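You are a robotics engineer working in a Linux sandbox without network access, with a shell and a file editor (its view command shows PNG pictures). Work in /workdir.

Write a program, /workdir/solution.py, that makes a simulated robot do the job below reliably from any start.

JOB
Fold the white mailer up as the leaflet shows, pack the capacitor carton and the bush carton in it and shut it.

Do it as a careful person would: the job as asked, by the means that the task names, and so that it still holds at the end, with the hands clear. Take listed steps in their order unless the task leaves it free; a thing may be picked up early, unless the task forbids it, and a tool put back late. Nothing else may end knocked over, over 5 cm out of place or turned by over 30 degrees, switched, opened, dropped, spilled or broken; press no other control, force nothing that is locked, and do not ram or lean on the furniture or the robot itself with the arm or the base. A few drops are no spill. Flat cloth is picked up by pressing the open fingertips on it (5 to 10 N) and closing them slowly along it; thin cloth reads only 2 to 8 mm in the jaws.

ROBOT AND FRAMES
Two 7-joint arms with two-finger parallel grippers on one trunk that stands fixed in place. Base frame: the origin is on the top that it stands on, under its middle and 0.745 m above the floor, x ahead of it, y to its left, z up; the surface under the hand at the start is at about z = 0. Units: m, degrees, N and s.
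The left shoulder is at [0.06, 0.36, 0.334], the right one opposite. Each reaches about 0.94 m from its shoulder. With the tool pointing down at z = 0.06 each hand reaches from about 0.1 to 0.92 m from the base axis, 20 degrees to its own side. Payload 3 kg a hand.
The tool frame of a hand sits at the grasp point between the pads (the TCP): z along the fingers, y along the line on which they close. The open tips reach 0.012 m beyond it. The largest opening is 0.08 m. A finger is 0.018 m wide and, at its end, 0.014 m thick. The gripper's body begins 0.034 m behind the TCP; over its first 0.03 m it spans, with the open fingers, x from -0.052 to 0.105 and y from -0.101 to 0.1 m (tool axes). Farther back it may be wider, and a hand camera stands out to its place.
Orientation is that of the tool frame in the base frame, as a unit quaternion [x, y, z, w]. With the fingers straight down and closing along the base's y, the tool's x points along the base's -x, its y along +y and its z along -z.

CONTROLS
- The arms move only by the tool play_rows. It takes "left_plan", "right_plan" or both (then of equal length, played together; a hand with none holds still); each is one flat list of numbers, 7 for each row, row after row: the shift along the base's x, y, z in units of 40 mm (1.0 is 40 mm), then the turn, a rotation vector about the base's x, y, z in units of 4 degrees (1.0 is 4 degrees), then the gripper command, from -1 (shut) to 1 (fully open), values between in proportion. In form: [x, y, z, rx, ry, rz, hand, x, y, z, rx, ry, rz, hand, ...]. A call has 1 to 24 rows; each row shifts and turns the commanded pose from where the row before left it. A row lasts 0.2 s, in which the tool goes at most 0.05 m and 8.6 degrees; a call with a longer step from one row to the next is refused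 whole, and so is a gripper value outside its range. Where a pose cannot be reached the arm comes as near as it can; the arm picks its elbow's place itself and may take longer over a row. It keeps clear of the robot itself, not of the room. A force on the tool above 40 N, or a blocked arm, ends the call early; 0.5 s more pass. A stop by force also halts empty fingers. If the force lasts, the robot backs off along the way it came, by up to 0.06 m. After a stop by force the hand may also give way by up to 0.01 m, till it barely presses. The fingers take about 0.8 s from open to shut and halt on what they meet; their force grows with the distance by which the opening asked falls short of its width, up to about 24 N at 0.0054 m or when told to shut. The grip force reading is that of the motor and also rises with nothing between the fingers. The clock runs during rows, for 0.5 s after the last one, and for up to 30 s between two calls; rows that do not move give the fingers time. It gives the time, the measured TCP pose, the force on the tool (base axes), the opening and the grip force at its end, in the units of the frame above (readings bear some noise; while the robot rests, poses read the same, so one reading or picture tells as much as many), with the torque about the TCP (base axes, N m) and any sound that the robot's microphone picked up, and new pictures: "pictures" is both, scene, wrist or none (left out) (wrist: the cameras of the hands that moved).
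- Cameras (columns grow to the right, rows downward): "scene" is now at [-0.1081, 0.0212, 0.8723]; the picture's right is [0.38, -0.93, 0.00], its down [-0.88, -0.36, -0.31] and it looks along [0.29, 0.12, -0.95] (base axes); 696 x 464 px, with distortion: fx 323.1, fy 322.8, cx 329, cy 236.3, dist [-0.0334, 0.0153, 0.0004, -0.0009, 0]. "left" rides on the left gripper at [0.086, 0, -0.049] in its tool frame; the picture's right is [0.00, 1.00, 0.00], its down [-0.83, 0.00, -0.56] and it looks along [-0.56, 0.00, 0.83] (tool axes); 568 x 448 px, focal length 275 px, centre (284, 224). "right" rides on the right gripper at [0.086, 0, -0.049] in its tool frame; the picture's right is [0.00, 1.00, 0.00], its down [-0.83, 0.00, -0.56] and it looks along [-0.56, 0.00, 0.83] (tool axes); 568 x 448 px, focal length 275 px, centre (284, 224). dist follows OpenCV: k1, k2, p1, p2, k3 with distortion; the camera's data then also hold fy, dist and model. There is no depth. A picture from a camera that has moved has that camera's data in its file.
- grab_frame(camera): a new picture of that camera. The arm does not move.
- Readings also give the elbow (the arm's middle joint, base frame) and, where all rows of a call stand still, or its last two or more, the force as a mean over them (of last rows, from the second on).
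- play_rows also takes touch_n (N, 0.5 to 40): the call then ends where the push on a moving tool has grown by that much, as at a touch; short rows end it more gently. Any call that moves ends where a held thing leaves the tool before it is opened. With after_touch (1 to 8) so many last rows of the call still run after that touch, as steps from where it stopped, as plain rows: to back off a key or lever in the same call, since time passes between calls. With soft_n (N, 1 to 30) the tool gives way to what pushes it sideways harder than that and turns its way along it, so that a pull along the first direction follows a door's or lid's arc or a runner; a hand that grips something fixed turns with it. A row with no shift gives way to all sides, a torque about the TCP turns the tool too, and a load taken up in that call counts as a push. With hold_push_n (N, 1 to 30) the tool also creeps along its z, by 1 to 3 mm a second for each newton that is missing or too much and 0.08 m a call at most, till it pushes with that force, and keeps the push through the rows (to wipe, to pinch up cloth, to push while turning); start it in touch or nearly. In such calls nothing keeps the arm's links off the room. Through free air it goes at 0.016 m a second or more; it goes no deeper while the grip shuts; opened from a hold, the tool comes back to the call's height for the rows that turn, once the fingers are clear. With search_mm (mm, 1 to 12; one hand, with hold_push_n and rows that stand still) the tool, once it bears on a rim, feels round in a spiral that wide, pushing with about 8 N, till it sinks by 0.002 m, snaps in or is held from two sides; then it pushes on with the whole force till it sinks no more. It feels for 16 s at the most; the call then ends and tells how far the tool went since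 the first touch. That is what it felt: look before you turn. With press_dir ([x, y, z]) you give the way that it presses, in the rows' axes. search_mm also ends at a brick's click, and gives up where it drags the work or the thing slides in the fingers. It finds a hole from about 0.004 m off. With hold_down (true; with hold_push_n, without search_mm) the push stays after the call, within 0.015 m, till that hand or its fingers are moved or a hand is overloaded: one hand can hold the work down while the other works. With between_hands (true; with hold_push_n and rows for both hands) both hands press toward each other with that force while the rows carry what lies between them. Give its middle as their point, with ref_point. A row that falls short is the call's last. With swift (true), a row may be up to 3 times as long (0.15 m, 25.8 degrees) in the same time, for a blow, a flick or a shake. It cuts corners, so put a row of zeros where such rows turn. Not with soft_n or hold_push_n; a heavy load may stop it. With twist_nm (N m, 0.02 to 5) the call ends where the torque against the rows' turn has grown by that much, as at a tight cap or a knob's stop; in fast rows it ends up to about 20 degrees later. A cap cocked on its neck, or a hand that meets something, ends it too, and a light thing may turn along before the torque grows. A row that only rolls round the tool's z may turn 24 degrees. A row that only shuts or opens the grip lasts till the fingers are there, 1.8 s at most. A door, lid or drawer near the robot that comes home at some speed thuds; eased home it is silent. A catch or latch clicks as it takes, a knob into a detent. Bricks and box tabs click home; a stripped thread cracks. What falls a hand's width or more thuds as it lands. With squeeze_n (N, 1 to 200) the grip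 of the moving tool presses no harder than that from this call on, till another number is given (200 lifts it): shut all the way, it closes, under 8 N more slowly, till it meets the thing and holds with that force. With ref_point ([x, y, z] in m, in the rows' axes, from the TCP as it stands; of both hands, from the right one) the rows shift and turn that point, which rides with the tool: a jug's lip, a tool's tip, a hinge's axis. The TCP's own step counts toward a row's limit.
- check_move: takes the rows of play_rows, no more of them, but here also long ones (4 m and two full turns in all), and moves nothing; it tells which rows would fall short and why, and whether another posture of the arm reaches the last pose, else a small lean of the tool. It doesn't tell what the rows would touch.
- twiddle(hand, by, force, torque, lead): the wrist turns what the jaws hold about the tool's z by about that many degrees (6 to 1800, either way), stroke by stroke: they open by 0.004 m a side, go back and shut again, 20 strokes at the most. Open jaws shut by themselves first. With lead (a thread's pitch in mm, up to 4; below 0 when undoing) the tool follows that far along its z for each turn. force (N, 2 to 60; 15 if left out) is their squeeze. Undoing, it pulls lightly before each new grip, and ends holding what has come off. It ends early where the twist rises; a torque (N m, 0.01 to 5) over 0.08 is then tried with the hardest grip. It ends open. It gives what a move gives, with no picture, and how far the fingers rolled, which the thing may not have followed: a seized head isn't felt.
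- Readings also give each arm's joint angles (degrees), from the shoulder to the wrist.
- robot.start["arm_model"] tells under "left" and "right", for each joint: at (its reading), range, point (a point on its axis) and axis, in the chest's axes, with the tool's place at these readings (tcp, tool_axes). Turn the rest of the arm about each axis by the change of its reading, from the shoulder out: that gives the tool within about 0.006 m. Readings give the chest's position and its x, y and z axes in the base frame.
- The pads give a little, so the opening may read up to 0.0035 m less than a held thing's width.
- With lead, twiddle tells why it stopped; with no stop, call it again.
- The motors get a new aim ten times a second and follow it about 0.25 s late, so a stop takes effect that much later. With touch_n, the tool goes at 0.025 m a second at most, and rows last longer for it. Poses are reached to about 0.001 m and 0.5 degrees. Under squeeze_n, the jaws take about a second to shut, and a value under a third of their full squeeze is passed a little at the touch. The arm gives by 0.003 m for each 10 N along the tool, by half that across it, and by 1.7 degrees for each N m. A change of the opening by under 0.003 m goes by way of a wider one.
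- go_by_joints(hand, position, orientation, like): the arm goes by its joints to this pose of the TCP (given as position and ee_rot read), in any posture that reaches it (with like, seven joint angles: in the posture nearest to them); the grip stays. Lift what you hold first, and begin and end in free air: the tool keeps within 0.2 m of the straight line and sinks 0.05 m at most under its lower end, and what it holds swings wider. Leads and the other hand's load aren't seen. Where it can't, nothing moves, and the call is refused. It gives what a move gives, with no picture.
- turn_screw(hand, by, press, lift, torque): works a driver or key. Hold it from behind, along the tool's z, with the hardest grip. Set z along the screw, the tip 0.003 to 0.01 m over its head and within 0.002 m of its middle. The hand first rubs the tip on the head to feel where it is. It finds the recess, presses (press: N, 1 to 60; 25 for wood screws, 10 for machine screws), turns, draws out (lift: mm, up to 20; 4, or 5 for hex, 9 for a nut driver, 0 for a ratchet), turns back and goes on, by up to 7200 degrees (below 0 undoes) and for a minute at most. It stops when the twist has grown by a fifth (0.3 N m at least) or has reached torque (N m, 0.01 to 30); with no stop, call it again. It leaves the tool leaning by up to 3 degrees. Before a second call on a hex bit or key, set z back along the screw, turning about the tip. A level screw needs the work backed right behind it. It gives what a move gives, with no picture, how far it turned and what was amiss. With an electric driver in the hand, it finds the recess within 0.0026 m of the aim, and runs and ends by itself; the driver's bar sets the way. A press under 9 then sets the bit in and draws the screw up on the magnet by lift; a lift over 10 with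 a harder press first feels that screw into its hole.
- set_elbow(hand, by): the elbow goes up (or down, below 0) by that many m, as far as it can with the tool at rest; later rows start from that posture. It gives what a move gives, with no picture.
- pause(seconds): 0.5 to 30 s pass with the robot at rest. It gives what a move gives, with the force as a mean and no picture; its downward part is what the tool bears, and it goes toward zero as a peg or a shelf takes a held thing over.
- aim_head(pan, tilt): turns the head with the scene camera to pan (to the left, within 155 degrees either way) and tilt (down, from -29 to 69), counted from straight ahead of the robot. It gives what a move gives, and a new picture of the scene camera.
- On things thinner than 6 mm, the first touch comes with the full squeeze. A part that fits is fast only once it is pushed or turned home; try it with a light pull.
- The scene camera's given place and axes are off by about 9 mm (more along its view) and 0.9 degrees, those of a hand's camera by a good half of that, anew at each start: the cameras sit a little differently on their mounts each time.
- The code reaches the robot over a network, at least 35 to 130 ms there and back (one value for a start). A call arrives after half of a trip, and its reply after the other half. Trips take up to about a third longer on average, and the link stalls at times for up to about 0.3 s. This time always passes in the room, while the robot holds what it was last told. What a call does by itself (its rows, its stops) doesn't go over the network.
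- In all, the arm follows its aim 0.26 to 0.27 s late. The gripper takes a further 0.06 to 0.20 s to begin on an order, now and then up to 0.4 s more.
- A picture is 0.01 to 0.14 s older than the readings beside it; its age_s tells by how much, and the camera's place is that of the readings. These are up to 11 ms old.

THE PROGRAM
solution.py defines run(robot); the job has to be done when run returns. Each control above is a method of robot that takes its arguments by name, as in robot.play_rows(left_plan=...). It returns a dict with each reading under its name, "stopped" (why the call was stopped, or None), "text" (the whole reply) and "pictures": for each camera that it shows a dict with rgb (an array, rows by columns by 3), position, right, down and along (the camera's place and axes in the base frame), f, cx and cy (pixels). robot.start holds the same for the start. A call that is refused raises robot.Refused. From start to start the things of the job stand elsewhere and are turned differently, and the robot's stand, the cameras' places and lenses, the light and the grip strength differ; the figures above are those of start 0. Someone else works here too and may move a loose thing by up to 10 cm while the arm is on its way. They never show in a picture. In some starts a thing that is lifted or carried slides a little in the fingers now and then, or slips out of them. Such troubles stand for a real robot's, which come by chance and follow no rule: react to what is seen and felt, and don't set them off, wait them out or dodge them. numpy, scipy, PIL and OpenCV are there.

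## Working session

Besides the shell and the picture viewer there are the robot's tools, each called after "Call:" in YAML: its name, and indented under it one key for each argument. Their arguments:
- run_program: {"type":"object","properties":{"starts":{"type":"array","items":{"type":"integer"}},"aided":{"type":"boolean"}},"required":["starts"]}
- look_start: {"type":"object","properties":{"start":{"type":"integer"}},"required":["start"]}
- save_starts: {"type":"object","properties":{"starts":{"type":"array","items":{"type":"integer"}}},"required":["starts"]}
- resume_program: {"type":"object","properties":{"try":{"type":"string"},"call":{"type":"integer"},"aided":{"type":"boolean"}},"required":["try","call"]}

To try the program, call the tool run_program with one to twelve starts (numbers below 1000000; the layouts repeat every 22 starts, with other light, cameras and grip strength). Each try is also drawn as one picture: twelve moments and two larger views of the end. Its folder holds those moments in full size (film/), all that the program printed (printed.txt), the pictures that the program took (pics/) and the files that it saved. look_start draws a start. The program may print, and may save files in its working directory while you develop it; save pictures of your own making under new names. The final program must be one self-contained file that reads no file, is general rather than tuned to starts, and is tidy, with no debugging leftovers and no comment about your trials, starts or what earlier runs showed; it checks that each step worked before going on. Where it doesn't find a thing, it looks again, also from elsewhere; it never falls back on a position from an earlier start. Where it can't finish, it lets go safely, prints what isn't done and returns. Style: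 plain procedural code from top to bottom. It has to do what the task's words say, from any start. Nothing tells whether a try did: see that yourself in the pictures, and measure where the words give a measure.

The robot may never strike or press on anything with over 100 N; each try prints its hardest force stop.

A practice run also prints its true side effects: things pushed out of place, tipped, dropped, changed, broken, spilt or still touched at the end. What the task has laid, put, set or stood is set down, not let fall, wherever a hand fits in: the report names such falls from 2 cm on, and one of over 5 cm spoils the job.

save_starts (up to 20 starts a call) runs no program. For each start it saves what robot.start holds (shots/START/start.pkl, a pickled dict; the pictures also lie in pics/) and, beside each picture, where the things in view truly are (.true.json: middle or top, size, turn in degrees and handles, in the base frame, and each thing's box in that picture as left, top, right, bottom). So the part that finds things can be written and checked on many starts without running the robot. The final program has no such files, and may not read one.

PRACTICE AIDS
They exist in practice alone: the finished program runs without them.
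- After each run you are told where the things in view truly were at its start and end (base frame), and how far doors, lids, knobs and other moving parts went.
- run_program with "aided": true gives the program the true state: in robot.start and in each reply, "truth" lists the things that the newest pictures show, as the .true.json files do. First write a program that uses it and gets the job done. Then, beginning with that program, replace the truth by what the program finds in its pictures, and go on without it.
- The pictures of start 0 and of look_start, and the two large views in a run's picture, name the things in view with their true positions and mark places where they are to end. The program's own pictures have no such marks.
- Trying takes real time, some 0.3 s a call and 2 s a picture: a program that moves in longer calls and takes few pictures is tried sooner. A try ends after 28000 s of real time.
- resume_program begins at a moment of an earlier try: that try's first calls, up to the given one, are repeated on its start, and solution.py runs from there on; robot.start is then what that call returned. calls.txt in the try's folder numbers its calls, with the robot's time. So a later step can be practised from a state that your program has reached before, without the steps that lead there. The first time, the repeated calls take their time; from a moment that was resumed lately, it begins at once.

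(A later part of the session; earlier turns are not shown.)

```bash
cd /workdir && sed -n 1,420p src/c_steps.py
```

```text
# ---------------------------------------------------------------- holding and letting go

def check(condition, complaint):
    if not condition:
        raise Trouble(complaint)


def clamp(hand):
    """Shut the jaws and make sure that they hold one layer of card."""
    set_gap(hand, 0, squeeze_n=200)
    check(1.2 < opening(hand) < 5.5, f'the {hand} hand did not get hold of the card')


def rise(hand):
    """Lift a hand clear of the mailer and take it to where it watches from."""
    pose = now.aim[hand]
    go(hand, changed(leaned_out(hand, pose), z=max(pose[2], 75)), step=15)
    glide(hand, kept_out(hand, changed((2 * now.aim[hand] + WATCH[hand]) / 3, z=210)), WATCH[hand])


def front_grip(side, high, gap=0, above=0):
    """The pose in which the other hand holds the front wall while this side is worked on."""
    angle, y, height, lean = (84, -42, 45, 0) if high else (86, -66, 24, -5)
    height = above or height
    cramped = 291 + min(height, 80) / 2 - reach(HAND[-side], at(55, y, 0, side=side))
    return at(52.5 + height * cosd(angle), y, 1.5 + height * sind(angle), -90, 90 - angle,
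              lean + np.clip(cramped / 4.5, 0, 20), gap, side)


def hold(side, station, high=False):
    """Have the front wall in the hand opposite this side, and the mailer at the station."""
    hand, grip = HAND[-side], partial(front_grip, side, high)
    if now.holder != (side, high):
        let_go()
        watch(hand)
        glide(hand, grip(50, 130) + np.r_[spin(now.box[2]) @ [25, 0, 0], 0, 0, 0, 0],
              grip(50, 68), swing=-10 if high else -30)
        go(hand, grip(36 if high else 48), step=5, touch_n=12)
        clamp(hand)
        now.holder = side, high
    carry(station, hand)
    show(hand, 'held')  #D


def let_go():
    if now.holder:
        side, high = now.holder
        now.holder = None
        set_gap(HAND[-side], 36)
        go(HAND[-side], front_grip(side, high, 36, 72))
        glide(HAND[-side], at(70, -45, 150, -80, gap=36, side=side), WATCH[HAND[-side]])


def retreat():
    """Let go of everything and lift both hands clear, the working hand first."""
    hands = sorted(SIDE, key=lambda hand: -now.aim[hand][2])
    now.holder = None
    for hand in hands * 2:
        try:
            if hand == 'right' and now.carrying:
                now.carrying = False
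                wait(1)
                if opening(hand) > 10:
                    go(hand, changed(now.aim[hand], z=9), step=5, touch_n=4)
            if now.aim[hand][2] < 215:
                set_gap(hand, min(80, opening(hand) + 20))
                rise(hand)
        except Trouble as trouble:
            print(f'While drawing back the {hand} hand: {trouble}')


# ---------------------------------------------------------------- getting ready

def park():
    """Take both hands to where they hide nothing and look down on the table beside the robot."""
    glide('right', changed(now.aim['right'], z=330), PARK['right'])
    if now.aim['left'][1] < 50:
        glide('left', changed(now.aim['left'], y=-110, z=350), LOOKOUT)
    glide('left', PARK['left'])


def slot_grip(side, facing, z, gap):
    """The pose with the edges of both fingertips in the two slots of one side."""
    pose = at(0, 81 * side - 1.5 * facing, z, 90 * facing, 0, -35 * facing, gap, by=(-9, 0, 0))
    return changed(pose, heading=wrap(pose[3] - 80) + 80)


def way_to_work_place():
    """Places that take the flat blank to where it is folded, without sweeping farther ahead."""
    x, y, turn = now.box
    corners = np.vstack([panel.corners for panel in PANELS.values()])
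    ahead = lambda angle: (corners @ spin(angle)[0, :2]).max()
    limit = max(385, x + ahead(turn))
    way = [np.array([min(np.clip(x, 192, 215), limit - ahead(angle)), -112, angle])
           for angle in np.linspace(turn, 0, int(abs(turn) / 15) + 2)]
    return list(np.linspace(now.box, way[0], int(abs(y + 112) / 50) + 2)[1:-1]) + way


def best_slot_grip(way):
    """The grip that takes the blank the farthest along its way, and how many places that is."""
    start, best = now.box, (0, None)
    for side, facing in ((1, 1), (-1, 1), (1, -1), (-1, -1)):
        poses = [slot_grip(side, facing, 90, 41), slot_grip(side, facing, -10, 41)]
        if posture('left', slot_grip(side, facing, 0, 41))[5] < -26:    # near the wrist's stop
            continue
        held = in_box(poses[-1])
        for now.box in way:
            poses.append(at(*held))
        now.box = start
        for count in range(len(way), best[0], -1):
            part = poses[:count + 2]
            wrists = [pose[0] - 220 * tool_axes(pose)[0, 2] for pose in part]
            if max(wrists) < 425 and reachable('left', *part):
                best = count, (side, facing)
                break
    return best


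def nudge_blank():
    """Turn the blank by pushing at the edge of its tuck flap, to bring its slots within reach."""
    way = np.sign(now.box[2])
    edge = partial(at, -228, -94 * way, lean_x=4)
    heading = wrap(now.box[2] - 130, 180) + 130
    glide('left', changed(edge(60), heading=heading))
    go('left', changed(edge(7), heading=heading))
    go('left', changed(edge(1.6), heading=heading), step=1.5)
    carry(now.box - [0, 0, 40 * way], 'left', holding=False)


def slide_blank(grip, way):
    """Slide the flat blank along, held by the web between two slots, as far as that goes."""
    with suppress(Trouble):
        over, near, down = [slot_grip(*grip, z, 41) for z in (90, 7, -.5)]
        start = now.box
        go('left', over)
        look('left', over, still=True)
        now.box = start
        go('left', near, step=20)
        go('left', down, step=1.5, rest=1)
        set_gap('left', 0, squeeze_n=200)
        show('left', 'slot')  #D
        check(27 < opening('left') < 36, 'the fingertips missed the slots')
        go('left', raised(now.aim['left'], .8))
        for place in way:
            carry(place, 'left')
    set_gap('left', 41)


def place_blank():
    """Bring the flat blank to where it is folded."""
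    before = np.zeros(3)
    for _ in range(8):
        look('left', np.r_[now.box[:2] + [80, 30], 130, 45, 0, 0, 80])
        now.box[2] = wrap(now.box[2] - 70) + 70
        way = way_to_work_place()
        if np.all(np.abs(way[-1] - now.box) < [6, 8, 3]):
            return
        stuck, before = np.abs(now.box - before).max() < 3, now.box.copy()
        count, grip = (0, None) if stuck else best_slot_grip(way)
        print('   slot', grip, count, len(way), now.box)  #D
        if grip:
            slide_blank(grip, way[:count])
        else:
            nudge_blank()
        go('left', raised(now.aim['left'], 8), step=3)
        go('left', changed(now.aim['left'], z=80))
    raise Trouble('the blank does not come to its place')


# ---------------------------------------------------------------- front and back wall

CORNER = (-9, -FINGER, 0)   # the rear outer corner of the shut fingertips


def press_down(pose):
    """Pin the blank to the table with the right hand's fingertips."""
    go('right', changed(pose, z=9))
    go('right', changed(pose, z=-5.5), step=1.2, rest=2)
    show('right', 'press')  #D
    check(force('right')[2] > 8, 'the right hand does not bear on the blank')


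def pin_floor():
    """Bring the right hand down on the back of the floor."""
    watch('left')
    glide('left', PARK['left'])
    glide('right', [330, -90, 170, -180, 0, 0, 80])
    go('right', [250, -100, 100, -180, 0, 0, 80], at(-38, 22, 50, -180, 4, gap=80))
    press_down(at(-38, 22, 0, -180, 4, gap=80))
    glide('left', WATCH['left'], [310, -10, 190, 70, 0, 0, 80])
    look_from_front(still=True)


def look_from_front(*outcomes, still=False):
    """Look with the left hand, its wrist turned away from the right one."""
    glide('left', at(135, 50, 110, 0, 0, 8, 80), swing=-24)
    look('left', now.aim['left'], *outcomes, still=still)


def lift_by_edge(hand, on_edge):
    """Press a fingertip against the cut edge of a flat panel and swing it up by friction."""
    go(hand, raised(on_edge(0, 4), 70), raised(on_edge(0, 4), 6))
    go(hand, raised(on_edge(0, 4), .2), step=1.2, rest=1)
    go(hand, raised(on_edge(0, -6), .2), step=1.2, rest=1)
    show(hand, 'push')  #D
    go(hand, *[raised(on_edge(angle, -6), -.3) for angle in range(5, 71, 5)])
    show(hand, 'lifted')  #D
    go(hand, on_edge(70, 15), step=5)


def raise_front():
    """Lift the front wall by its edge, then bend it far over so that it stays up."""
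    def on_edge(angle, off):
        radius = 58.5 + off
        return at(52.5 + radius * cosd(angle), 50, radius * sind(angle), 0, angle / 9, 13, by=CORNER)

    def on_face(angle, off):
        return at(52.5 + 48 * cosd(angle) + off * sind(angle), 80,
                  1.5 + 48 * sind(angle) - off * cosd(angle),
                  np.interp(angle, [45, 130], [55, 20]),
                  np.interp(angle, [45, 75, 130], [22, 32, 41]), 6, by=CORNER)

    if now.fold['front'] < 15:
        place_blank()
    pin_floor()
    if now.fold['front'] < 25:
        lift_by_edge('left', on_edge)
    outside = partial(at, 111, 80, heading=55, lean_x=17, lean_y=6, by=CORNER)
    glide('left', outside(60), swing=25)
    go('left', outside(24))
    go('left', on_face(45, 9.5), on_face(60, 7.5), on_face(75, 6.5), on_face(90, 5.5), step=7)
    go('left', on_face(105, 2.5), on_face(120, 2.5), on_face(130, 2.5), step=7)
    show('left', 'over')  #D
    wait(25)
    go('left', on_face(105, 2.5), on_face(80, 6.5), outside(70), step=10)
    look_from_front({'front': 73})
    check(now.fold['front'] > 60, 'the front wall does not stay up')


def crease_back():
    """Pin the back wall and tip the floor up, so that the lid then stands off the table."""
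    def on_wall(angle, radius, above=0):
        return at(-52.5 + radius * cosd(angle), 60, .7 + radius * sind(angle) + above, 0,
                  np.interp(angle, [10, 47], [0, 24]), 7, by=CORNER)

    if now.aim['right'][2] > 0:
        pin_floor()
    go('right', raised(now.aim['right'], 14), step=4)
    press_down(at(-66, 20, 0, -180, 4, gap=80))
    look_from_front(still=True)
    go('left', on_wall(0, 138, 30), on_wall(0, 138, 4))
    go('left', on_wall(0, 110), step=4)
    go('left', on_wall(0, 102), step=1.2, rest=1)
    show('left', 'push')  #D
    go('left', *[on_wall(angle, np.interp(angle, [20, 47], [102, 105]))
                 for angle in np.linspace(2.5, 47, 19)], rest=1)
    show('left', 'tipped')  #D
    go('left', on_wall(35, 106), on_wall(22, 106), on_wall(18, 116), step=10)
    go('left', changed(now.aim['left'], z=80), at(95, 110, 130, 35))
    glide('left', WATCH['left'])
    # The right hand slides forward over the floor, which lays it flat, and pushes the mailer on.
    go('right', changed(now.aim['right'], z=5.5), step=3)
    go('right', at(30, 0, 5.5, -180, gap=80), step=10)
    go('right', at(42.5, 0, 5.5, -180, gap=80), step=3)
    carry([294, -106, 0], 'right', holding=False)
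    go('right', at(20, 0, 5.5, -180, gap=80), at(10, -126, 14, -160, gap=80))
    settle('right', -60)
    watch('left', {'back': 6})
    check(now.fold['back'] > 2, 'the lid still lies flat')


def wing_grip(angle, gap=0):
    """The pose that holds the lid by its left wing, with the back wall at this angle."""
    pose = at(-52.5, 114, 138.5, 90, 0, 20, gap, finger=-1, by=(0, 0, -22))
    hinge, turn = at(-52.5, 0, 1.5)[:3], rotation(spin(now.box[2]) @ [0, angle - 90, 0])
    return pose_of(hinge + turn @ (pose[:3] - hinge), turn @ tool_axes(pose), pose[3], gap)


def raise_back():
    """Swing the lid up by its wing, grip it, and bend the back wall far over with it."""
    def on_wing(angle, heading, lean_x, off, y=104, depth=16):
        radius = 151.5 - (y - 77) * .35 + off       # behind the wing's slanted edge
        return at(-52.5 - radius * cosd(angle), y, 1.5 + radius * sind(angle), heading, lean_x,
                  19, 80, finger=-1, by=(9, 0, -depth))

    if now.aim['right'][2] > 20:
        watch('left')
        if now.fold['back'] > 60:
            return
        glide('right', at(28, -124, 90, -160, gap=80), at(10, -126, 14, -160, gap=80), swing=-60)
    press_down(at(28, -124, 0, -160, -3.8, -1.4, 80))
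    watch('left', {'back': 13}, still=True)
    glide('left', at(-104, 106, 150, 15, gap=80))
    glide('left', on_wing(13, 24, -2, 8, depth=-30), swing=-20)
    go('left', on_wing(13, 24, -2, 7), step=12)
    show('left', 'beside')  #D
    go('left', on_wing(13, 24, -2, .5), on_wing(20, 30, -3, .7), on_wing(28, 36, -4, 1.5),
       on_wing(36, 46, -5, 2.2), on_wing(45, 60, -5, 2.5), step=10)
    show('left', 'hooked')  #D
    go('left', on_wing(55, 72, -5, 3), on_wing(65, 78, -5, 3), on_wing(75, 84, -5, 2, 109, 18),
       on_wing(85, 88, -1, 1, 117, 20), on_wing(92, 90, 2, 0, 123, 22), step=12, rest=1)
    go('left', *[wing_grip(92, gap) for gap in range(70, -1, -10)])
    show('left', 'wing')  #D
    clamp('left')

    go('right', changed(now.aim['right'], z=12), step=5)
    go('right', at(26, -126, 28, -160, 5, 0, 80), at(24, -135, 70, -160, 16, 0, 80),
       at(70, -165, 100, -150, 16, 0, 80))
    glide('right', ASIDE)

    # Lifted, the floor hangs from the back wall; set down on its front edge, it folds the crease.
    carry([228, -200, -9], 'left', lift=4)
    for angle, lift in ((94, 4), (94, 70), (105, 55), (115, 35), (125, 15)):
        glide('left', raised(wing_grip(angle), lift), swing=angle - 70)
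    go('left', wing_grip(135), step=12, holding=True)
    show('left', 'over')  #D
    wait(25)
    go('left', wing_grip(120), wing_grip(105), raised(wing_grip(96), 4), step=15, holding=True)
    for now.box in np.linspace(now.box, SIDE_STATION[1], 4)[1:]:
        glide('left', raised(wing_grip(96), 4), swing=25)
    go('left', wing_grip(94), step=3, holding=True)
    set_gap('left', 80)
    go('left', at(-45, 142, 120, 90, gap=80), at(10, 135, 150, 75, gap=80))
    watch('left', {'back': 75})
    check(now.fold['back'] > 60, 'the back wall does not stay up')


# ---------------------------------------------------------------- ears and side walls

SIDE_STATION = {1: [236, -96, 12], -1: [198, 32, 16]}


def fold_ears(side):
    """Bend both ears of a side far in, so that they stay nearly square."""
    hand = HAND[side]
    pad = partial(at, side=side, finger=-1)
    back = partial(at, side=side, finger=1, by=(0, FINGER, 0))
    hold(side, SIDE_STATION[side])
    go(HAND[-side], changed(now.aim[HAND[-side]], z=front_grip(side, False)[2] - 1.5))
    watch(hand)

    glide(hand, back(74, 117, 80, -7, -4, 0, 16), back(74, 117, 30, -7, -4, 0, 16))
    go(hand, back(51, 119, 27, -5, -2, 0, 40),
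       *[back(x, y, 27, lean_y=(105 - y) / 10, gap=80)
         for x, y in ((28, 105), (18, 81), (22, 61), (33, 56))],
       step=8, rest=1)
    show(hand, 'front ear')  #D
    go(hand, *[back(18, y, z, gap=80) for y, z in ((65, 27), (93, 27), (118, 50), (123, 80))])

    # The outer finger reaches under the wing and fetches the back ear forward ...
    glide(hand, pad(-50, 150, 75, 60, 10, 10, 80), pad(-82, 146, 27, 60, 12, 20, 80),
          pad(-82, 120, 27, 60, 12, 20, 80), swing=28)
    go(hand, pad(-66, 121, 27, 60, 12, 20, 80), pad(-45, 121, 27, 45, 14, 14, 80),
       pad(-27, 108, 27, 25, 14, 12, 60), pad(-21, 88, 27, 5, 12, 12, 36), step=10, rest=1)
    show(hand, 'back ear 1')  #D
    go(hand, pad(-17, 100, 27, 5, 12, 10, 36), pad(-14, 116, 32, 5, 12, 8, 36),
       pad(-14, 125, 64, 5, 12, 4, 36), pad(-22, 152, 64, 8, 16, 0, 6), step=15)
    # ... and the back of the inner finger pushes it on toward the back wall.
    glide(hand, back(-26, 134, 28, 8, 16, 0, 6), swing=10)
    go(hand, back(-24, 116, 28, 8, 16, 0, 12), back(-14, 100, 28, 8, 16, 0, 40),
       back(-12, 84, 28, 8, 16, 0, 70), back(-14, 66, 28, 8, 20, 0, 80),
       back(-22, 55, 28, 8, 20, 0, 80), back(-32, 49, 28, 8, 22, 0, 80), step=8, rest=1)
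    show(hand, 'back ear 2')  #D
    go(hand, back(-22, 60, 28, 8, 20, 0, 80), back(-16, 76, 28, 8, 16, 0, 70),
       back(-14, 100, 28, 8, 14, 0, 50), back(-5, 120, 70, 8, 8, 0, 30), step=15)
    glide(hand, at(15, 120, 150, 20, gap=30, side=side))
    ears = [('front ear', side), ('back ear', side)]
    watch(hand, dict.fromkeys(ears, 80))
    check(min(now.fold[ear] for ear in ears) > 65, 'an ear does not stay in')


def look_at_side(side, *outcomes):
    look(HAND[side], at(15, 120, 150, 20, gap=80, side=side), *outcomes)


def raise_side(side):
    """Curl the inner wall up by its edge, grip it, and pull the outer wall up with it."""
    def on_edge(angle, off):
        radius = 65.5 + off
        return at(27, 147.5 + radius * cosd(angle), radius * sind(angle), 90, 11, angle / 12,
                  side=side, by=(-9, FINGER, 0))

    def behind(y, z, gap=80):
        return at(27, y, z, 0, 1, 2, gap, side, finger=-1)

    def gripped(angle, lean, gap=0):
        return at(27, 91 - angle / 30 + 59.5 * cosd(angle) + 48 * sind(lean),
                  1.5 + 59.5 * sind(angle) + 47 * cosd(lean), 0, 0, lean, gap, side)

    hand = HAND[side]
    hold(side, SIDE_STATION[side] + np.array([2, -16, -4]) * (side > 0))
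    look_at_side(side)
    if now.fold['top', side] + now.fold['inner', side] < 22:
        glide(hand, on_edge(70, 60), raised(on_edge(0, 4), 70))
        lift_by_edge(hand, on_edge)
    glide(hand, behind(205, 85), behind(219, 55), swing=-30)
    go(hand, behind(219, 16), step=10)
    go(hand, behind(204, 20), behind(188, 30, 66), behind(172, 42, 50), behind(161, 50, 38),
       *[behind(155, 51, gap) for gap in (30, 20, 10, 0)], step=6)
    show(hand, 'curl')  #D
    clamp(hand)
    go(hand, *[gripped(angle, max(6 - .6 * angle, -14)) for angle in range(6, 61, 6)],
       gripped(70, -12), gripped(86, -8), rest=10, holding=True)
    show(hand, 'pulled')  #D
    go(hand, gripped(70, -6), gripped(60, 0), gripped(48, 4))
    set_gap(hand, 30)
    go(hand, changed(now.aim[hand], z=130))
    set_gap(HAND[-side], 16)        # the pull has tilted the mailer in the holding hand
    clamp(HAND[-side])
    look_at_side(side, {('outer', side): 43, ('inner', side): 30})
    check(now.fold['outer', side] > 25, 'the side wall does not stay up')


def astride(side, y, z, gap=36, lean=0, x=-2, heading=0):
    """The pose with the back of the inner finger here and the other finger farther out."""
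    return at(x, y, z, heading, max(0, lean - 4) / 2, lean, gap, side, finger=1, by=(0, FINGER, 0))
```

```bash
cd /workdir && sed -n 420,910p src/c_steps.py
```

```text
def press(hand, start, end):
    """Bear on a wall's top with the palm, which drags it inward on the way between two poses."""
    go(hand, changed(now.aim[hand], z=start[2]), start, rest=4)
    z = 13
    for share in (.6, .8, 1):
        go(hand, changed(start + share * (end - start), z=z), step=1.5, rest=3)
        show(hand, f'press {z:.1f} {opening(hand):.1f}')  #D
        z += max(-3, .3 * (force(hand)[2] - 26))


def finished_side(side):
    return {('outer', side): 90, ('top', side): 87, ('inner', side): 93,
            ('front ear', side): 89, ('back ear', side): 89}


def latch(side):
    """Fold the inner wall down over the ears and press it home till its tabs click."""
    hand, push = HAND[side], partial(astride, side)
    go(hand, push(44, 36, 35), step=6, touch_n=20)
    show(hand, 'astride')  #D
    now.clicks = 0
    go(hand, push(46, 34, 31), push(51, 32, 26), push(56, 28, 21), push(61, 25, 16),
       push(65, 22, 12), push(69, 22, 8), rest=3)
    show(hand, 'pinched')  #D
    check(opening(hand) < 24, 'the inner wall does not fold down')
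    # The wall's top is flattened while the tabs are still clear of the floor. They meet the
    # slots when the wall is pinched flat, but so lightly that it can still slide.
    for gap, y in ((9, 67), (10, 67.5), (8, 67.5), (9.5, 65.5), (11, 67.5), (6.5, 68.5)):
        with suppress(Trouble):
            press(hand, push(59, 22, 26), push(53, 22, 26))
        with suppress(Trouble):
            press(hand, push(y, 22, gap, lean=1), push(y, 22, gap, lean=-2))
        if now.clicks:
            return now.fold.update(finished_side(side))
    raise Trouble('the tabs did not click')


def roll_side(side):
    """Push the outer wall upright and roll the inner wall in."""
    hand, holder, push = HAND[side], HAND[-side], partial(astride, side)
    hold(side, SIDE_STATION[side])
    look_at_side(side)
    # The limper the inner crease, the farther out the wall stays till the outer finger fetches it.
    limp = np.interp(now.fold['top', side] + now.fold['inner', side], [28, 58], [0, 1])
    stiff_way = np.array([(120, 92, 20, -3, 12, -10), (85, 102, 20, -2, 2, -7),
                          (62, 94, 20, -2, -2, -7), (50, 77, 48, 2, -2, 0), (45, 65, 58, 8, -2, 0)])
    limp_way = np.array([(125, 86, 20, -3, 12, -10), (104, 86, 20, 0, 3, 0),
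                         (88, 82, 30, 4, -2, 0), (76, 74, 50, 10, -2, 0), (64, 67, 60, 16, -2, 0)])
    glide(hand, push(175, 130, 4, -6, 30, -21), push(175, 78, 4, -6, 30, -21))
    now.fold['inner', side] = 85
    go(hand, push(150, 80, 8, -5, 23, -17),
       *[push(*row) for row in stiff_way + limp * (limp_way - stiff_way)], step=8, roughly=True)
    show(hand, 'over')  #D
    go(hand, push(45, 62, 40, lean=6), push(44, 55, 35), step=5, touch_n=20)
    show(hand, 'rolled')  #D
    propped = now.fold['back'] < 80 and ('inner', -side) not in now.latched
    if propped:     # the foot of the robot's post stands the back wall upright, ear and all
        go(holder, changed(now.aim[holder], lean_y=0))
        carry([175, -25, 0], holder, hand)
        settle(hand)
        carry([108, -18, 0], holder, hand)
        show(hand, 'propped')  #D
    try:
        latch(side)
    finally:
        gap = np.clip(2.2 * opening(hand), 36, 80)
        go(hand, changed(now.aim[hand], z=max(20, now.aim[hand][2]), gap=gap), rest=3)
        go(hand, changed(now.aim[hand], z=60), push(53, 80, lean=-2, heading=-7), roughly=True)
        if propped:
            carry([175, -25, 0], holder, hand)
            carry([230, -45, 0], holder, hand)
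    glide(hand, at(15, 105, 150, 20, gap=36, side=side))


def close_side(side):
    """Roll a side wall in, unless its tabs have already clicked, and see that it stays."""
    if now.fold['top', side] < 60:
        roll_side(side)
    sprung = {('outer', side): 47, ('top', side): 0, ('inner', side): 90}
    watch(HAND[side], {**finished_side(side), 'back': 83}, sprung)
    if now.fold['outer', side] < 75 or now.fold['top', side] < 60:
        now.fold.update(sprung)
        raise Trouble('the tabs did not catch')
    now.fold.update(finished_side(side))
    now.latched.update(finished_side(side))


# ---------------------------------------------------------------- cartons

PACK_STATION = [240, -55, -50]
SPOTS = np.array([(285, -610), (200, -680), (300, -720)])       # where cartons are laid ready
LANE = np.array([(305, -480, -165), (295, -380, -175), (285, -270, -150), (265, -140, -105),
                 (255, 0, -65), (215, 100, -45)])       # x, y and heading


def between(way, start, end):
    """Those places of a way across the table that lie between two poses, in their order."""
    low, high = sorted([start[1], end[1]])
    places = [place for place in way if low + 20 < place[1] < high - 20]
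    return places if start[1] < end[1] else places[::-1]


def direction(place):
    """The bearing of a place from the right shoulder."""
    return bearing(place[:2] - SHOULDER['right'])


def carton_pose(place, grip, above=0, shut=False):
    """The pose of a grip on a carton lying at this place, standing back from it by so much."""
    way = spin(grip.heading)[:2, 0]
    return np.r_[place[:2] + (grip.shift + above * sind(grip.lean)) * way, 8 + above,
                 grip.heading, grip.lean * way, 0 if shut else grip.gap]


def drawn_away(pose):
    """A pose that is farther out of the corner between the robot's post and its left arm."""
    return np.r_[pose[:2] + 2 * pose[4:6] + [max(0, 120 - pose[0] - 2 * pose[4]), 0], pose[2:]]


def approach(place):
    """Take the right hand to where it looks at this place and can work its way down from."""
    if place[1] > 0:
        goal = [max(place[0] + 25, 200), place[1] - 35, 150, -50, 0, 0, 80]
        if now.aim['left'][0] < 400:
            glide('left', [430, 260, 330, 90, 0, 0, 80])
    else:
        goal = kept_out('right', np.r_[place[:2], 150, direction(place) - 90, 0, 0, 80], 325)
    glide('right', *between([ASIDE, [350, 65, 230, -50, 0, 0, 80]], now.aim['right'], goal), goal)


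def finger_room(name, grip):
    """How far the open fingers of a grip on this carton keep from the other carton."""
    middle = carton_pose(now.cartons[name].place, grip)[:2]
    corners = grid([-9, 0, 9], np.outer([1, -1], [grip.gap / 2, grip.gap / 2 + FINGER]).ravel())
    corners = middle + corners @ spin(-grip.heading)[:2, :2]
    return min((np.abs((corners - other.place[:2]) @ spin(other.place[2])[:2, :2])
                - np.array(other.size[:2]) / 2).max(1).min()
               for key, other in now.cartons.items() if key != name)


def carton_grips(name):
    """Ways to take a carton, with the plainest first."""
    carton, grips = now.cartons[name], []
    for quarter, skew, lean, share in product(range(4), (0, -9, 9), (0, 12, -15, 22, 30, -30),
                                              (0, -.3, .3)):
        turn = wrap(carton.place[2] + 90 * quarter - now.aim['right'][3])
        grip = SimpleNamespace(heading=now.aim['right'][3] + turn + skew, lean=lean,
                               width=carton.size[1 - quarter % 2],
                               shift=share * carton.size[quarter % 2])
        grip.gap = min(80, grip.width + 24)
        crowding = max(0, 4 - finger_room(name, grip))
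        grip.gap = max(grip.width + 10, grip.gap - 2 * crowding)
        grip.cost = (8 * (quarter % 2) + abs(turn) / 30 + abs(lean) + 3 * abs(skew) + 50 * abs(share)
                     + crowding + 100 * (finger_room(name, grip) < 1))
        if share * lean >= 0:
            grips.append(grip)
    return sorted(grips, key=lambda grip: grip.cost)


def choose_grip(name):
    """Look at a carton from close by and find a grip on it that the right arm can reach."""
    find_carton(name)
    for grip in carton_grips(name):
        pose = partial(carton_pose, now.cartons[name].place, grip)
        if reachable('right', pose(60), pose(-4), pose(26), drawn_away(pose(26))):
            return grip
    raise Trouble(f'the {name} is out of reach')


def pick_up(name, grip):
    place, height = now.cartons[name].place, now.cartons[name].size[2]
    pose = partial(carton_pose, place, grip)
    go('right', pose(60))
    if grip.lean == 0 and not now.retrying:
        check(spot_carton(name, 'right') and np.hypot(*(now.cartons[name].place - place)[:2]) < 12,
              f'the {name} is not seen where it was')
    go('right', pose(height + 2))
    go('right', pose(0), step=5, touch_n=8)
    set_gap('right', 0, squeeze_n=14)
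    show('right', f'gripped {grip.heading:.0f} {grip.lean} s{grip.shift:.0f} g{grip.gap:.0f}')  #D
    check(abs(opening('right') - grip.width) < 5, f'the {name} is not in the jaws')
    now.carrying = True
    go('right', pose(26, shut=True), drawn_away(pose(26, shut=True)), step=15, holding=True,
       roughly=True)


def ferry(goal):
    """Carry the held carton to a pose, low over the table and well inside its edge."""
    height = 34 + .4 * np.hypot(*now.aim['right'][4:6])
    glide('right', *[leaned_out('right', np.r_[x, y, height, heading, 0, 0, 0])
                     for x, y, heading in between(LANE, now.aim['right'], goal)], goal)
    check(opening('right') > 10, 'the carton has slipped out of the fingers')


def set_aside(name, grip):
    """Set the held carton down on a free spot where it is out of the way and easy to take."""
    other, = [carton.place[:2] for key, carton in now.cartons.items() if key != name]
    spot = max(SPOTS, key=lambda spot: min(95, np.linalg.norm(spot - other)))
    grip.heading = direction(spot) - 90 + grip.lean
    pose = carton_pose(spot, grip, shut=True)
    ferry(raised(pose, 28))
    go('right', raised(pose, 6), step=15, holding=True)
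    go('right', raised(pose, 1), step=2)
    now.carrying = False
    grip.gap = min(80, grip.width + 20)
    set_gap('right', grip.gap)
    go('right', carton_pose(spot, grip, 70), roughly=True)
    now.cartons[name].place[:2] = spot


def ready_carton(name):
    """Have a carton lie clear of the mailer where an upright hand can take it by its width."""
    for _ in range(TRIES):
        grip = choose_grip(name)
        carton = now.cartons[name]
        in_the_way = not now.latched and carton.place[1] > -450
        if grip.lean == grip.shift == 0 and grip.width == carton.size[1] and not in_the_way:
            return grip
        pick_up(name, grip)
        set_aside(name, grip)
    raise Trouble(f'the {name} cannot be laid ready')


def clear_table():
    """Move the cartons that lie in the way, or that the standing lid would put out of reach."""
    names = [name for name in CARTONS if now.cartons[name].place[1] > -450]
    for name in sorted(names, key=lambda name: -now.cartons[name].place[0]):
        ready_carton(name)
    glide('right', ALOFT)
    glide('left', PARK['left'])


def packed(name):
    """Whether a carton was last seen lying inside the mailer."""
    carton = now.cartons[name]
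    x, y = spin(-now.box[2])[:2, :2] @ (carton.place[:2] - now.box[:2])
    return abs(x) < 40 and abs(y) < 66 and carton.size[2] < 50


def pack(name):
    """Set a carton down on the mailer's floor, beside the other one."""
    def lower(x, y, z, gap=0):
        pose = at(x, y, z, gap=gap)
        hop('right', pose, posture_with_roll('right', pose, -55))
        check(gap or opening('right') > 10, f'the {name} has slipped out of the fingers')

    if now.holder or np.any(np.abs(now.box - PACK_STATION) > [20, 20, 12]):
        glide('right', ASIDE)
        if now.holder:
            carry([215, -45, 5], 'left')
        hold(-1, PACK_STATION, high=True)
        let_go()
    if now.aim['left'][2] < 300:
        glide('left', PARK['left'])
    watch('right')
    if spot_carton(name, 'right') and packed(name):
        return
    pick_up(name, ready_carton(name))
    ferry(at(112, 0, 80))
    beside = [in_box(np.r_[now.cartons[other].place, 0, 0, 0, 0])[1]
              for other in CARTONS if other != name and packed(other)]
    y = -27 * np.sign(beside[0]) if beside else -27
    for x, z in ((20, 85), (6, 75), (6, 45), (6, 18)):
        lower(x, y, z)
    show('right', 'in')  #D
    gap, now.carrying = opening('right') + 10, False
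    set_gap('right', gap, squeeze_n=200)
    for x, z in ((6, 45), (6, 75), (30, 110)):
        lower(x, y, z, gap)
    now.cartons[name].place = np.r_[at(6, y, 0)[:2], now.box[2]]
    set_gap('right', 80)
    check(spot_carton(name, 'right') and packed(name), f'the {name} does not lie in the mailer')


# ---------------------------------------------------------------- the lid

def fold_wing(side):
    """Bend a wing of the lid flat against the lid, so that it stays turned in."""
    hand = HAND[side]
    outer, inner = partial(at, side=side, finger=-1), partial(at, side=side, finger=1)
    if not now.holder:
        glide('right', ASIDE)
    hold(side, [225 - 3 * side, -32 - 50 * side, 0], high=True)
    watch(hand)
    glide(hand, at(0, 150, 190, 70, 10, 0, 80, side), outer(-84, 118, 160, 85, 14, 0, 80),
          outer(-88, 118, 118, 85, 14, 0, 80))
    go(hand, outer(-52, 116, 118, 88, 16, 3, 80), outer(-36, 108, 118, 82, 20, 5, 80),
       outer(-26, 96, 118, 72, 22, 8, 60), outer(-22, 85, 118, 62, 22, 10, 50), step=10, rest=1)
    show(hand, 'wing 90')  #D
    go(hand, outer(-22, 108, 118, 55, 26, 8, 50), outer(0, 126, 130, 30, 28, 6, 50),
       outer(0, 138, 130, 5, 28, 1, 0), rest=3)
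    go(hand, inner(-46, 140, 112, 0, 32, 2, 0))
    go(hand, inner(-44, 118, 112, 0, 33, 8, 0), inner(-30, 90, 112, -5, 33, 10, 30),
       inner(-32, 70, 112, -5, 33, 13, 60), inner(-42, 54, 112, -5, 33, 15, 80),
       inner(-52, 48, 112, -5, 33, 15, 80), step=8, rest=1)
    show(hand, 'wing 170')  #D
    wait(3)
    go(hand, inner(-38, 56, 112, -5, 33, 15, 80), inner(-24, 80, 112, -5, 30, 9, 80),
       inner(-14, 100, 112, 0, 23, 4, 80), at(25, 122, 150, 10, 10, 0, 80, side), step=10)
    watch(hand, {('wing', side): 99})
    carry([235, -30, 0], HAND[-side])
    check(now.fold['wing', side] > 85, 'the wing does not stay in')


def fold_tuck():
    """Grip the tuck flap and bend it forward, then push its edge down farther."""
    def gripped(angle, x, gap=0, length=18):
        return at(x + length * sind(angle), 40, 160.5 + length * cosd(angle), 90 + angle / 11,
                  angle, 10, gap)

    def on_edge(angle, ahead, above):
        lid = np.interp(angle, [22, 36, 100], [-6, 3, 7])     # leaning back, it would tip the mailer
        return at(-58.7 + 101 * sind(lid) + 50.5 * sind(lid + angle) + ahead, 40,
                  60.2 + 101 * cosd(lid) + 50.5 * cosd(lid + angle) + above, 90,
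                  np.interp(angle, [65, 100], [0, 23]), 0, 80, by=(0, 42, -46))

    hold(1, [242, -38, -13], high=True)
    watch('left')
    if now.fold['tuck'] < 15:
        glide('left', gripped(0, -68, 80, 70))
        go('left', gripped(0, -68, 80), step=12)
        go('left', gripped(-3, -64, 20), gripped(-3, -60))
        clamp('left')
        go('left', gripped(20, -62), gripped(45, -66), turn=4, rest=1)
        show('left', 'bent')  #D
        go('left', gripped(18, -60))
        set_gap('left', 80)
        go('left', gripped(0, -55, 80, 70))
        now.fold['tuck'] = 20
        glide('left', WATCH['left'])
    let_go()
    watch('left')
    glide('left', on_edge(22, 15, 70))
    go('left', on_edge(22, 3, 8), step=15)
    go('left', *[on_edge(angle, 1, 0) for angle in np.linspace(25, 100, 12)], step=6, rest=1)
    show('left', 'pushed')  #D
    wait(25)
    go('left', on_edge(70, 20, 5), on_edge(45, 25, 85))
    now.fold['lid'] = 8
    watch('left', {'tuck': 58})
    check(now.fold['tuck'] > 30, 'the tuck flap does not stay bent')


def rear(x, z, lean_x=18, lean_y=0):
    """The pose with the rear edge of one fingertip here, in the mailer's middle plane."""
    return at(x, 0, z, -45, lean_x, lean_y, 80, finger=-1, by=(-9, 0, 0))


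def look_at_lid(*outcomes):
    look('right', at(120, -70, 160, -35, gap=80), *outcomes)


def draw_near():
    """Slide the mailer toward the post by its right wall, which the bent tuck flap leaves free."""
    grip = partial(at, 38, -85, lean_x=25, gap=40)
    glide('left', PARK['left'])
    look_at_lid()
    glide('right', grip(110))
    go('right', grip(70), grip(45), step=5, touch_n=12)
    set_gap('right', 0, squeeze_n=12)
    check(6 < opening('right') < 14, 'the right hand did not get hold of the wall')
    carry([170, 0, 0], 'right')
    show('right', 'drawn')  #D
    set_gap('right', 40, squeeze_n=200)
    go('right', grip(110))


def crease_lid():
    """Pull the lid forward by its top edge, so that it stays leaning over the mailer."""
    def on_lid(angle, radius, lean=20):
        return rear(-65 + radius * sind(angle), 64 + radius * cosd(angle), lean)

    look_at_lid()
    if now.fold['lid'] < 22:
        glide('right', rear(60, 215, 15))
        go('right', rear(-68, 215, 15))
        go('right', rear(-64, 176, 15), on_lid(10, 104, 15), on_lid(30, 106), step=7, rest=1)
        show('right', 'lid 30')  #D
        go('right', on_lid(50, 109), on_lid(72, 112, 22), step=7)
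        show('right', 'creased')  #D
        go('right', on_lid(50, 118), on_lid(35, 130), rear(30, 185), step=10)
        look_at_lid({'lid': 34})
    check(now.fold['lid'] > 20, 'the lid does not stay forward')


def shut():
    """Back the mailer against the post's foot, steer the tuck flap in and press the lid down."""
    def on_tuck(lid, tuck, along=30):
        slope = lid + tuck
        return rear(-52.5 + 101 * sind(lid) + along * sind(slope) - 1.5 * cosd(slope),
                    60.5 + 101 * cosd(lid) + along * cosd(slope) + 1.5 * sind(slope))

    def flat(x, z, lean_x=12, lean_y=-15):
        return at(x, -55, z, -45, lean_x, lean_y, 80, finger=1, by=(9, 0, 0))

    look_at_lid()
    lid, tuck = now.fold['lid'], now.fold['tuck']
    touch, pressed = on_tuck(lid - 1, tuck, 41), max(52, lid + 6)
    glide('right', changed(touch, z=185))
    go('right', raised(touch, 10), step=12)
    go('right', touch, on_tuck(pressed, 80, 41), step=5, rest=1)
    show('right', 'on')  #D
    ahead = spin(now.box[2])[:, 0]
    carry(now.box + ahead * (99 - ahead @ now.box), 'right', holding=False)
    now.box += 4 * ahead        # the foot has stopped the mailer before the finger
    show('right', 'foot')  #D
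    go('right', on_tuck(pressed, 94, 34), on_tuck(54, 110), step=4, rest=1)
    show('right', 'bent')  #D
    go('right', on_tuck(60, 114), rear(43, 70, 20, -4), step=4, rest=1)
    show('right', 'tucked')  #D
    go('right', flat(5, 72, 16, -12), flat(15, 68), flat(28, 61), step=3, turn=2)
    show('right', 'pressed')  #D
    wait(20)
    go('right', flat(28, 100), at(120, -40, 150, -45, 10, gap=80))
    look_at_lid({'lid': 90, 'tuck': 88}, {'lid': 52, 'tuck': 55})
    check(now.fold['lid'] > 74, 'the lid does not stay shut')


# ---------------------------------------------------------------- the job

def begin(robot):
    now.robot, now.arms = robot, robot.start['arm_model']
    now.reading = robot.pause(seconds=.5)
    now.aim = {}
    for hand, side in SIDE.items():
        joints = now.reading[hand + '_joint angles']
        now.aim[hand] = measured(hand, side * (180 - joints[0] - joints[2] + joints[4] + joints[6]))
    now.box = np.zeros(3)
    now.fold = dict.fromkeys(PANELS, 0.)
    now.mounts = {camera: np.zeros(6) for camera in ('scene', *SIDE)}
    now.gains = {camera: colour_gains(camera, robot.start['pictures'][camera]['rgb'])
                 for camera in now.mounts}
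    now.cartons, now.latched, now.calibrated = {}, set(), set()
    now.holder, now.carrying, now.retrying, now.clicks = None, False, False, 0


def survey():
    park()
    find_mailer()
    for name in CARTONS:
        search_carton(name)


STEPS = [
    ('finding the things', survey),
    ('clearing the table', clear_table),
    ('measuring the left camera', calibrate, 'left'),
    ('placing the blank', place_blank),
    ('measuring the right camera', calibrate, 'right'),
    ('raising the front wall', raise_front),
    ('creasing the back wall', crease_back),
    ('raising the back wall', raise_back),
    ('folding the left ears', fold_ears, 1),
    ('raising the left wall', raise_side, 1),
    ('rolling the left wall in', close_side, 1),
    ('folding the right ears', fold_ears, -1),
    ('raising the right wall', raise_side, -1),
    ('rolling the right wall in', close_side, -1),
    *[(f'packing the {name}', pack, name) for name in CARTONS],
    ('folding the right wing', fold_wing, -1),
    ('folding the left wing', fold_wing, 1),
    ('folding the tuck flap', fold_tuck),
    ('drawing the mailer near', draw_near),
    ('creasing the lid', crease_lid),
    ('shutting the lid', shut),
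]


def run(robot):
    begin(robot)
    for number, (title, step, *arguments) in enumerate(STEPS):
        for now.retrying in range(TRIES):
            try:
                debug_step(number, title)  #D
                step(*arguments)
                break
            except Trouble as trouble:
                print(f'While {title}: {trouble}')
                debug_trouble()  #D
                retreat()
        else:
            print('Not done: ' + ', '.join(step[0] for step in STEPS[number:]))
            return
    print('The mailer is folded, packed and shut.')
```

```bash
cd /workdir && cat /tmp/k.py; cat /tmp/k3.py; cat src/e_debug.py; cat mk.py; cat ed.py
```

```text
exec(open('/tmp/lrun.py').read())
import kin,linecache
def setup(box=(192,-112,0)):
    global r,check,from_truth,spot_carton
    r=start(box); check=lambda *a:0; from_truth=lambda:0; spot_carton=lambda *a:True; now.box=np.array(box,float)
    now.cartons={'capacitor carton':SimpleNamespace(place=np.array([330,-560,-40.]),size=(62,40,18)),'bush carton':SimpleNamespace(place=np.array([290,-610,20.]),size=(55,36,17))}
    park(); glide('right',ALOFT); W.clear()
SRC=open('/tmp/prog.py').read().split('\n'); L0=[i for i,l in enumerate(SRC) if 'PANELS = make' in l][0]; LC=[i for i,l in enumerate(SRC) if 'holding and letting go' in l][0]-2; W={}
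def gaps(s):
    f=sys._getframe()
    while f and not(f.f_code.co_filename=='<string>' and f.f_lineno>L0 and f.f_code.co_name not in('look','press_down')): f=f.f_back
    if not f: return
    w=W.setdefault((f.f_code.co_name,f.f_lineno),{})
    G={t:[s.m.geom(f'{t}.{k}').id for k in ('body','block','cam','wrist','bulge','fin+','fin-')] for t in 'LR'}
    d,a,b=min((sim.mujoco.mj_geomDistance(s.m,s.d,a,b,.04,None) or 1,a,b) for a in G['L'] for b in G['R']); o={'gap:'+s.m.geom(a).name[2:5]+'/'+s.m.geom(b).name[2:5]:d*1000}
    for h in SIDE:
        t=h[0].upper(); o.update({t+k:v for k,v in sim.clear(h,s.j[h]).items()}); o[t+'j3']=-abs(s.j[h][2]); o[t+'dev']=-s.dev.get(h,0); o[t+'j4']=(174-s.j[h][3])*10; o[t+'table']=sim.spheres(h,s.j[h])[28:-17,2].min()+10
    for k,v in o.items():
        if v<min(w.get(k,99),LIM.get(k[1:],15)): w[k]=v
    w['J']={h:np.round(s.j[h]).astype(int).tolist() for h in SIDE}
LIM={'j3':-91,'dev':-14,'pole':16,'leaf':0,'post':2,'shirt':-1,'j4':3,'ap:bod/blo':8,'ap:blo/bod':6,'ap:bod/bod':8,'ap:bod/wri':8,'ap:wri/bod':8}
Sim.gaps=gaps; show=lambda *a:0
def report():
    seen=set()
    for (n,l),w in W.items():
        t=' '.join(f'{k}={v:.0f}' for k,v in w.items() if k!='J')
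        if t and t not in seen: print('  ',n,l-LC,SRC[l-1].strip()[:38],'|',t,w['J']['right' if 'Rj' in t or 'Rdev' in t else 'left'][:6])
        seen.add(t)
    W.clear()
def worst():
    o={}
    for w in W.values():
        for k,v in w.items():
            if k!='J': o[k]=min(o.get(k,99),round(v))
    W.clear(); return o
def variant(fn,*pairs):
    src=re.search(r'def %s\(.*?\n\n\n'%fn,open('/tmp/prog.py').read(),re.S); n=open('/tmp/prog.py').read()[:src.start()].count('\n'); src=src.group(0)
    for a,b in pairs: assert a in src,a; src=src.replace(a,b)
    exec('\n'*n+src,globals())
if len(sys.argv)>2:
    setup()
    for n,(t,f,*a) in list(enumerate(STEPS))[2:int(sys.argv[2])]:
        f(*a)
        if n>=int(sys.argv[1]): print(n,t); report()
        W.clear()
import sys; sys.argv=sys.argv[:1]
exec(open('/tmp/k.py').read())
for p,lean,q in (([150,200,30.],0,0),([20,150,80.],30,0),([20,150,10.],30,1),([200,130,-30.],0,1),([150,-480,30.],30,0),([380,-500,10.],0,0)):
    setup(); layout(0); now.cartons['capacitor carton'].place=np.array(p); name='capacitor carton'; now.cartons['bush carton'].place=np.array([285,-610,0.] if q else [100,250,0.])
    approach(np.array(p)); G=[g for g in carton_grips(name) if g.lean==lean and (g.width>50)==q and (lean==0 or cosd(g.heading-(0 if p[1]>0 else direction(np.array(p))))>0)][0]
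    print(p,{k:round(v) for k,v in vars(G).items()}); pick_up(name,G); W.clear(); set_aside(name,G); report(); print('   ',np.round(r.j['right']))
    if p[1]>0: approach(np.array([100,200.])); report()
setup((240,-55,-50)); now.latched={1}; pack('capacitor carton'); report()


import pickle
np.set_printoptions(precision=1, suppress=True, linewidth=220)
D = SimpleNamespace(T={}, seen=set(), n=0, calls=0, log=[], step='', stop=99, troubles=0, limit=1, save=True)
class Halt(BaseException): pass
TN = {'front': 'front wall', 'back': 'back wall', 'lid': 'lid', 'tuck': 'tuck flap'}
for _s, _n in ((1, 'right '), (-1, 'left ')):
    TN.update({(k, _s): _n + v for k, v in (('front ear', 'front ear'), ('back ear', 'back ear'), ('outer', 'outer wall'), ('top', 'wall top'), ('inner', 'inner wall'), ('wing', 'lid wing'))})
def short(k): return {'front': 'F', 'back': 'B'}.get(k, k) if isinstance(k, str) else ''.join(w[0] for w in k[0].split()) + '+-'[k[1] < 0]
_print = print
def print(*a):
    open('log.txt', 'a').write(' '.join(map(str, a)) + '\n')
    if str(a[0]).startswith(('While', 'Not done', 'The mailer')): _print(' '.join(map(str, a))[:160])
def take_truth(r):
    D.seen = set()
    for t in r.get('truth', []):
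        n = t['name'].replace('white mailer ', ''); o = D.T.get(n, t); D.T[n] = t; D.seen.add(n)
        if 'now' not in t and 'centre' in t and n != 'white mailer' and 'carton' not in n and np.linalg.norm(np.subtract(o['centre'], t['centre'])) > .003: print('   MOVED', n, o['centre'], t['centre'])
def true_box():
    t = D.T['white mailer']; return np.array([t['centre'][0]*1000, t['centre'][1]*1000, wrap(t['yaw']-90)])
def true_folds(): return {k: D.T[n]['now'] for k, n in TN.items() if n in D.seen}
def save_view(r, camera, tag):
    D.n += 1
    if 'pictures' in r and D.save:
        p = dict(r['pictures'][camera]); p['rgb'] = cv2.imencode('.png', p['rgb'])[1]
        pickle.dump(dict(pic=p, camera=camera, tag=tag, step=D.step, truth=dict(D.T), seen=D.seen, aim={h: measured(h) for h in SIDE}, box=now.box, fold=dict(now.fold), reading={k: v for k, v in now.reading.items() if k not in ('pictures', 'truth')}, mounts=now.mounts, cartons=now.cartons, holder=now.holder, latched=set(now.latched), retrying=now.retrying), open(f'v{D.n:03d}.pkl', 'wb'))
def debug_view(r, camera):
    take_truth(r); f = __import__('sys')._getframe(2); save_view(r, camera, (f.f_locals.get('outcomes') or [None])[0] or f.f_locals.get('name'))
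def debug_fit(view, best, worked_on):
    if 'white mailer' not in D.T: return print(f'  v{D.n}{view.camera[0]} m{best.share:.2f}/{best.evidence:.0f}', best.state[:3], *[f'{short(k)}={a:.0f}' for k, a in zip(NAMES, best.state[3:]) if k in worked_on])
    e = best.state[:3] - true_box(); e[2] = wrap(e[2]); f = true_folds(); p = np.abs(wrap(now.box - true_box())).max()
    print(f'  v{D.n}{view.camera[0]} m{best.share:.2f}/{best.evidence:.0f} e{e} p{p:.0f}'.replace('  ', ' '), *[f'{short(k)}={a:.0f}/{f.get(k, -1):.0f}' for k, a in zip(NAMES, best.state[3:]) if k in worked_on or abs(a - f.get(k, a)) > 8], *[f"tilt{D.T['white mailer']['tilt']}"] * (D.T['white mailer']['tilt'] > 1))
def debug_carton(name, view, size, score, place):
    t = D.T.get(name); e = None
    if t and place is not None: e = place - [t['centre'][0]*1000, t['centre'][1]*1000, t['yaw']]; e[2] = wrap(e[2], 180); e = np.round(e)
    print(f' v{D.n} {name[:4]} {score:.2f} h{size[2]}', None if place is None else np.round(place), 'e', e)
def debug_reply(r):
    take_truth(r); open('texts.txt', 'a').write(r['text'] + '\n====\n')
    odd = [l[:170] for l in r['text'].split('\n') if any(w in l for w in ('short', 'sound', 'leant', 'heard', 'stopped'))]
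    if odd: print('   !!', odd)
def show(h, tag=''):
    m = measured(h); t = D.T.get('white mailer'); I = lambda v: ','.join(f'{x:.0f}' for x in v); f = true_folds()
    last = D.__dict__.setdefault('last', {}); ch = {k: v for k, v in f.items() if abs(v - last.get(k, 0)) > 1.5}; last.update(ch)
    print(' ', tag, h[0], I(in_box(m)[:3]), 'F', I(force(h)), f'w{m[6]:.0f}', ' '.join(f'{short(k)}={v:.0f}' for k, v in ch.items()), f"@{I(true_box())} t{t.get('tilt')}" if t else '', 'J', I(now.reading[h + '_joint angles']), now.robot.contacts() if hasattr(type(now.robot), 'contacts') else '')
def debug_step(n, title):
    if hasattr(type(now.robot), 'contacts'): print('   ', now.robot.contacts())
    n += D.first; D.step = title; print(n, title, 't', now.reading.get('time_s'), 'box', now.box)
    pickle.dump(({k: v for k, v in now.__dict__.items() if k not in ('robot', 'reading')}, now.reading.get('time_s')), open(f's{n:02d}.pkl', 'wb'))
    if n >= D.stop: raise Halt
def debug_trouble():
    for h in SIDE: show(h, 'TROUBLE')
    D.troubles += 1
    if D.troubles >= D.limit: raise Halt
D.first = 0; D.state = None
_run, _begin = run, begin
def begin(robot):
    take_truth(robot.start)
    if not D.state: return _begin(robot)
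    now.robot = robot; now.reading = robot.pause(seconds=.5); now.__dict__.update(pickle.loads(D.state)[0])
def run(robot):
    del STEPS[:D.first]
    try: _run(robot)
    except Halt: pass
#!/usr/bin/env python3
"""mk.py truth|debug|final [stop=N] [limit=N] [from=RUN:STEP]"""
import sys,re,glob,pickle
mode=sys.argv[1]; o=dict(a.split('=') for a in sys.argv[2:]); R=lambda n:open(f'/workdir/src/{n}.py').read()
s=R('a_motion')+R('b_model')+R('d_truth' if mode=='truth' else 'b_vision')+R('c_steps')
if mode=='final': s=''.join(l for l in s.splitlines(True) if not l.rstrip().endswith('#D'))
else:
    s+=R('e_debug')+f"D.stop={o.get('stop',99)}; D.limit={o.get('limit',1)}; D.save={o.get('save',1)}\n"
    if 'from' in o:
        r,n=o['from'].split(':'); d=glob.glob(f'/workdir/runs/{r}*')[0]; b=open(f'{d}/s{int(n):02d}.pkl','rb').read(); t=pickle.loads(b)[1]
        s+=f"D.first={n}; D.state={b!r}\n"
        print(d,[l.strip() for l in open(d+'/calls.txt') if re.match(r'\d+ [\d.]+ s',l) and abs(float(l.split()[1])-t)<.7])
    if 'extra' in o: s+=open(o['extra']).read()
open(o.get('out','/workdir/solution.py'),'w').write(s)
def sub(f,a,b,n=1):
    f=f'/workdir/src/{f}.py'; s=open(f).read(); assert a in s,a; assert n==0 or s.count(a)==1,('many',a); open(f,'w').write(s.replace(a,b))
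def put(f,name,text):
    import ast
    f=f'/workdir/src/{f}.py'; s=open(f).read(); L=s.split('\n'); n=[n for n in ast.parse(s).body if getattr(n,'name',0)==name][0]
    L[n.lineno-1:n.end_lineno+(0 if text else 2)]=text.strip('\n').split('\n') if text else []; open(f,'w').write('\n'.join(L))
```

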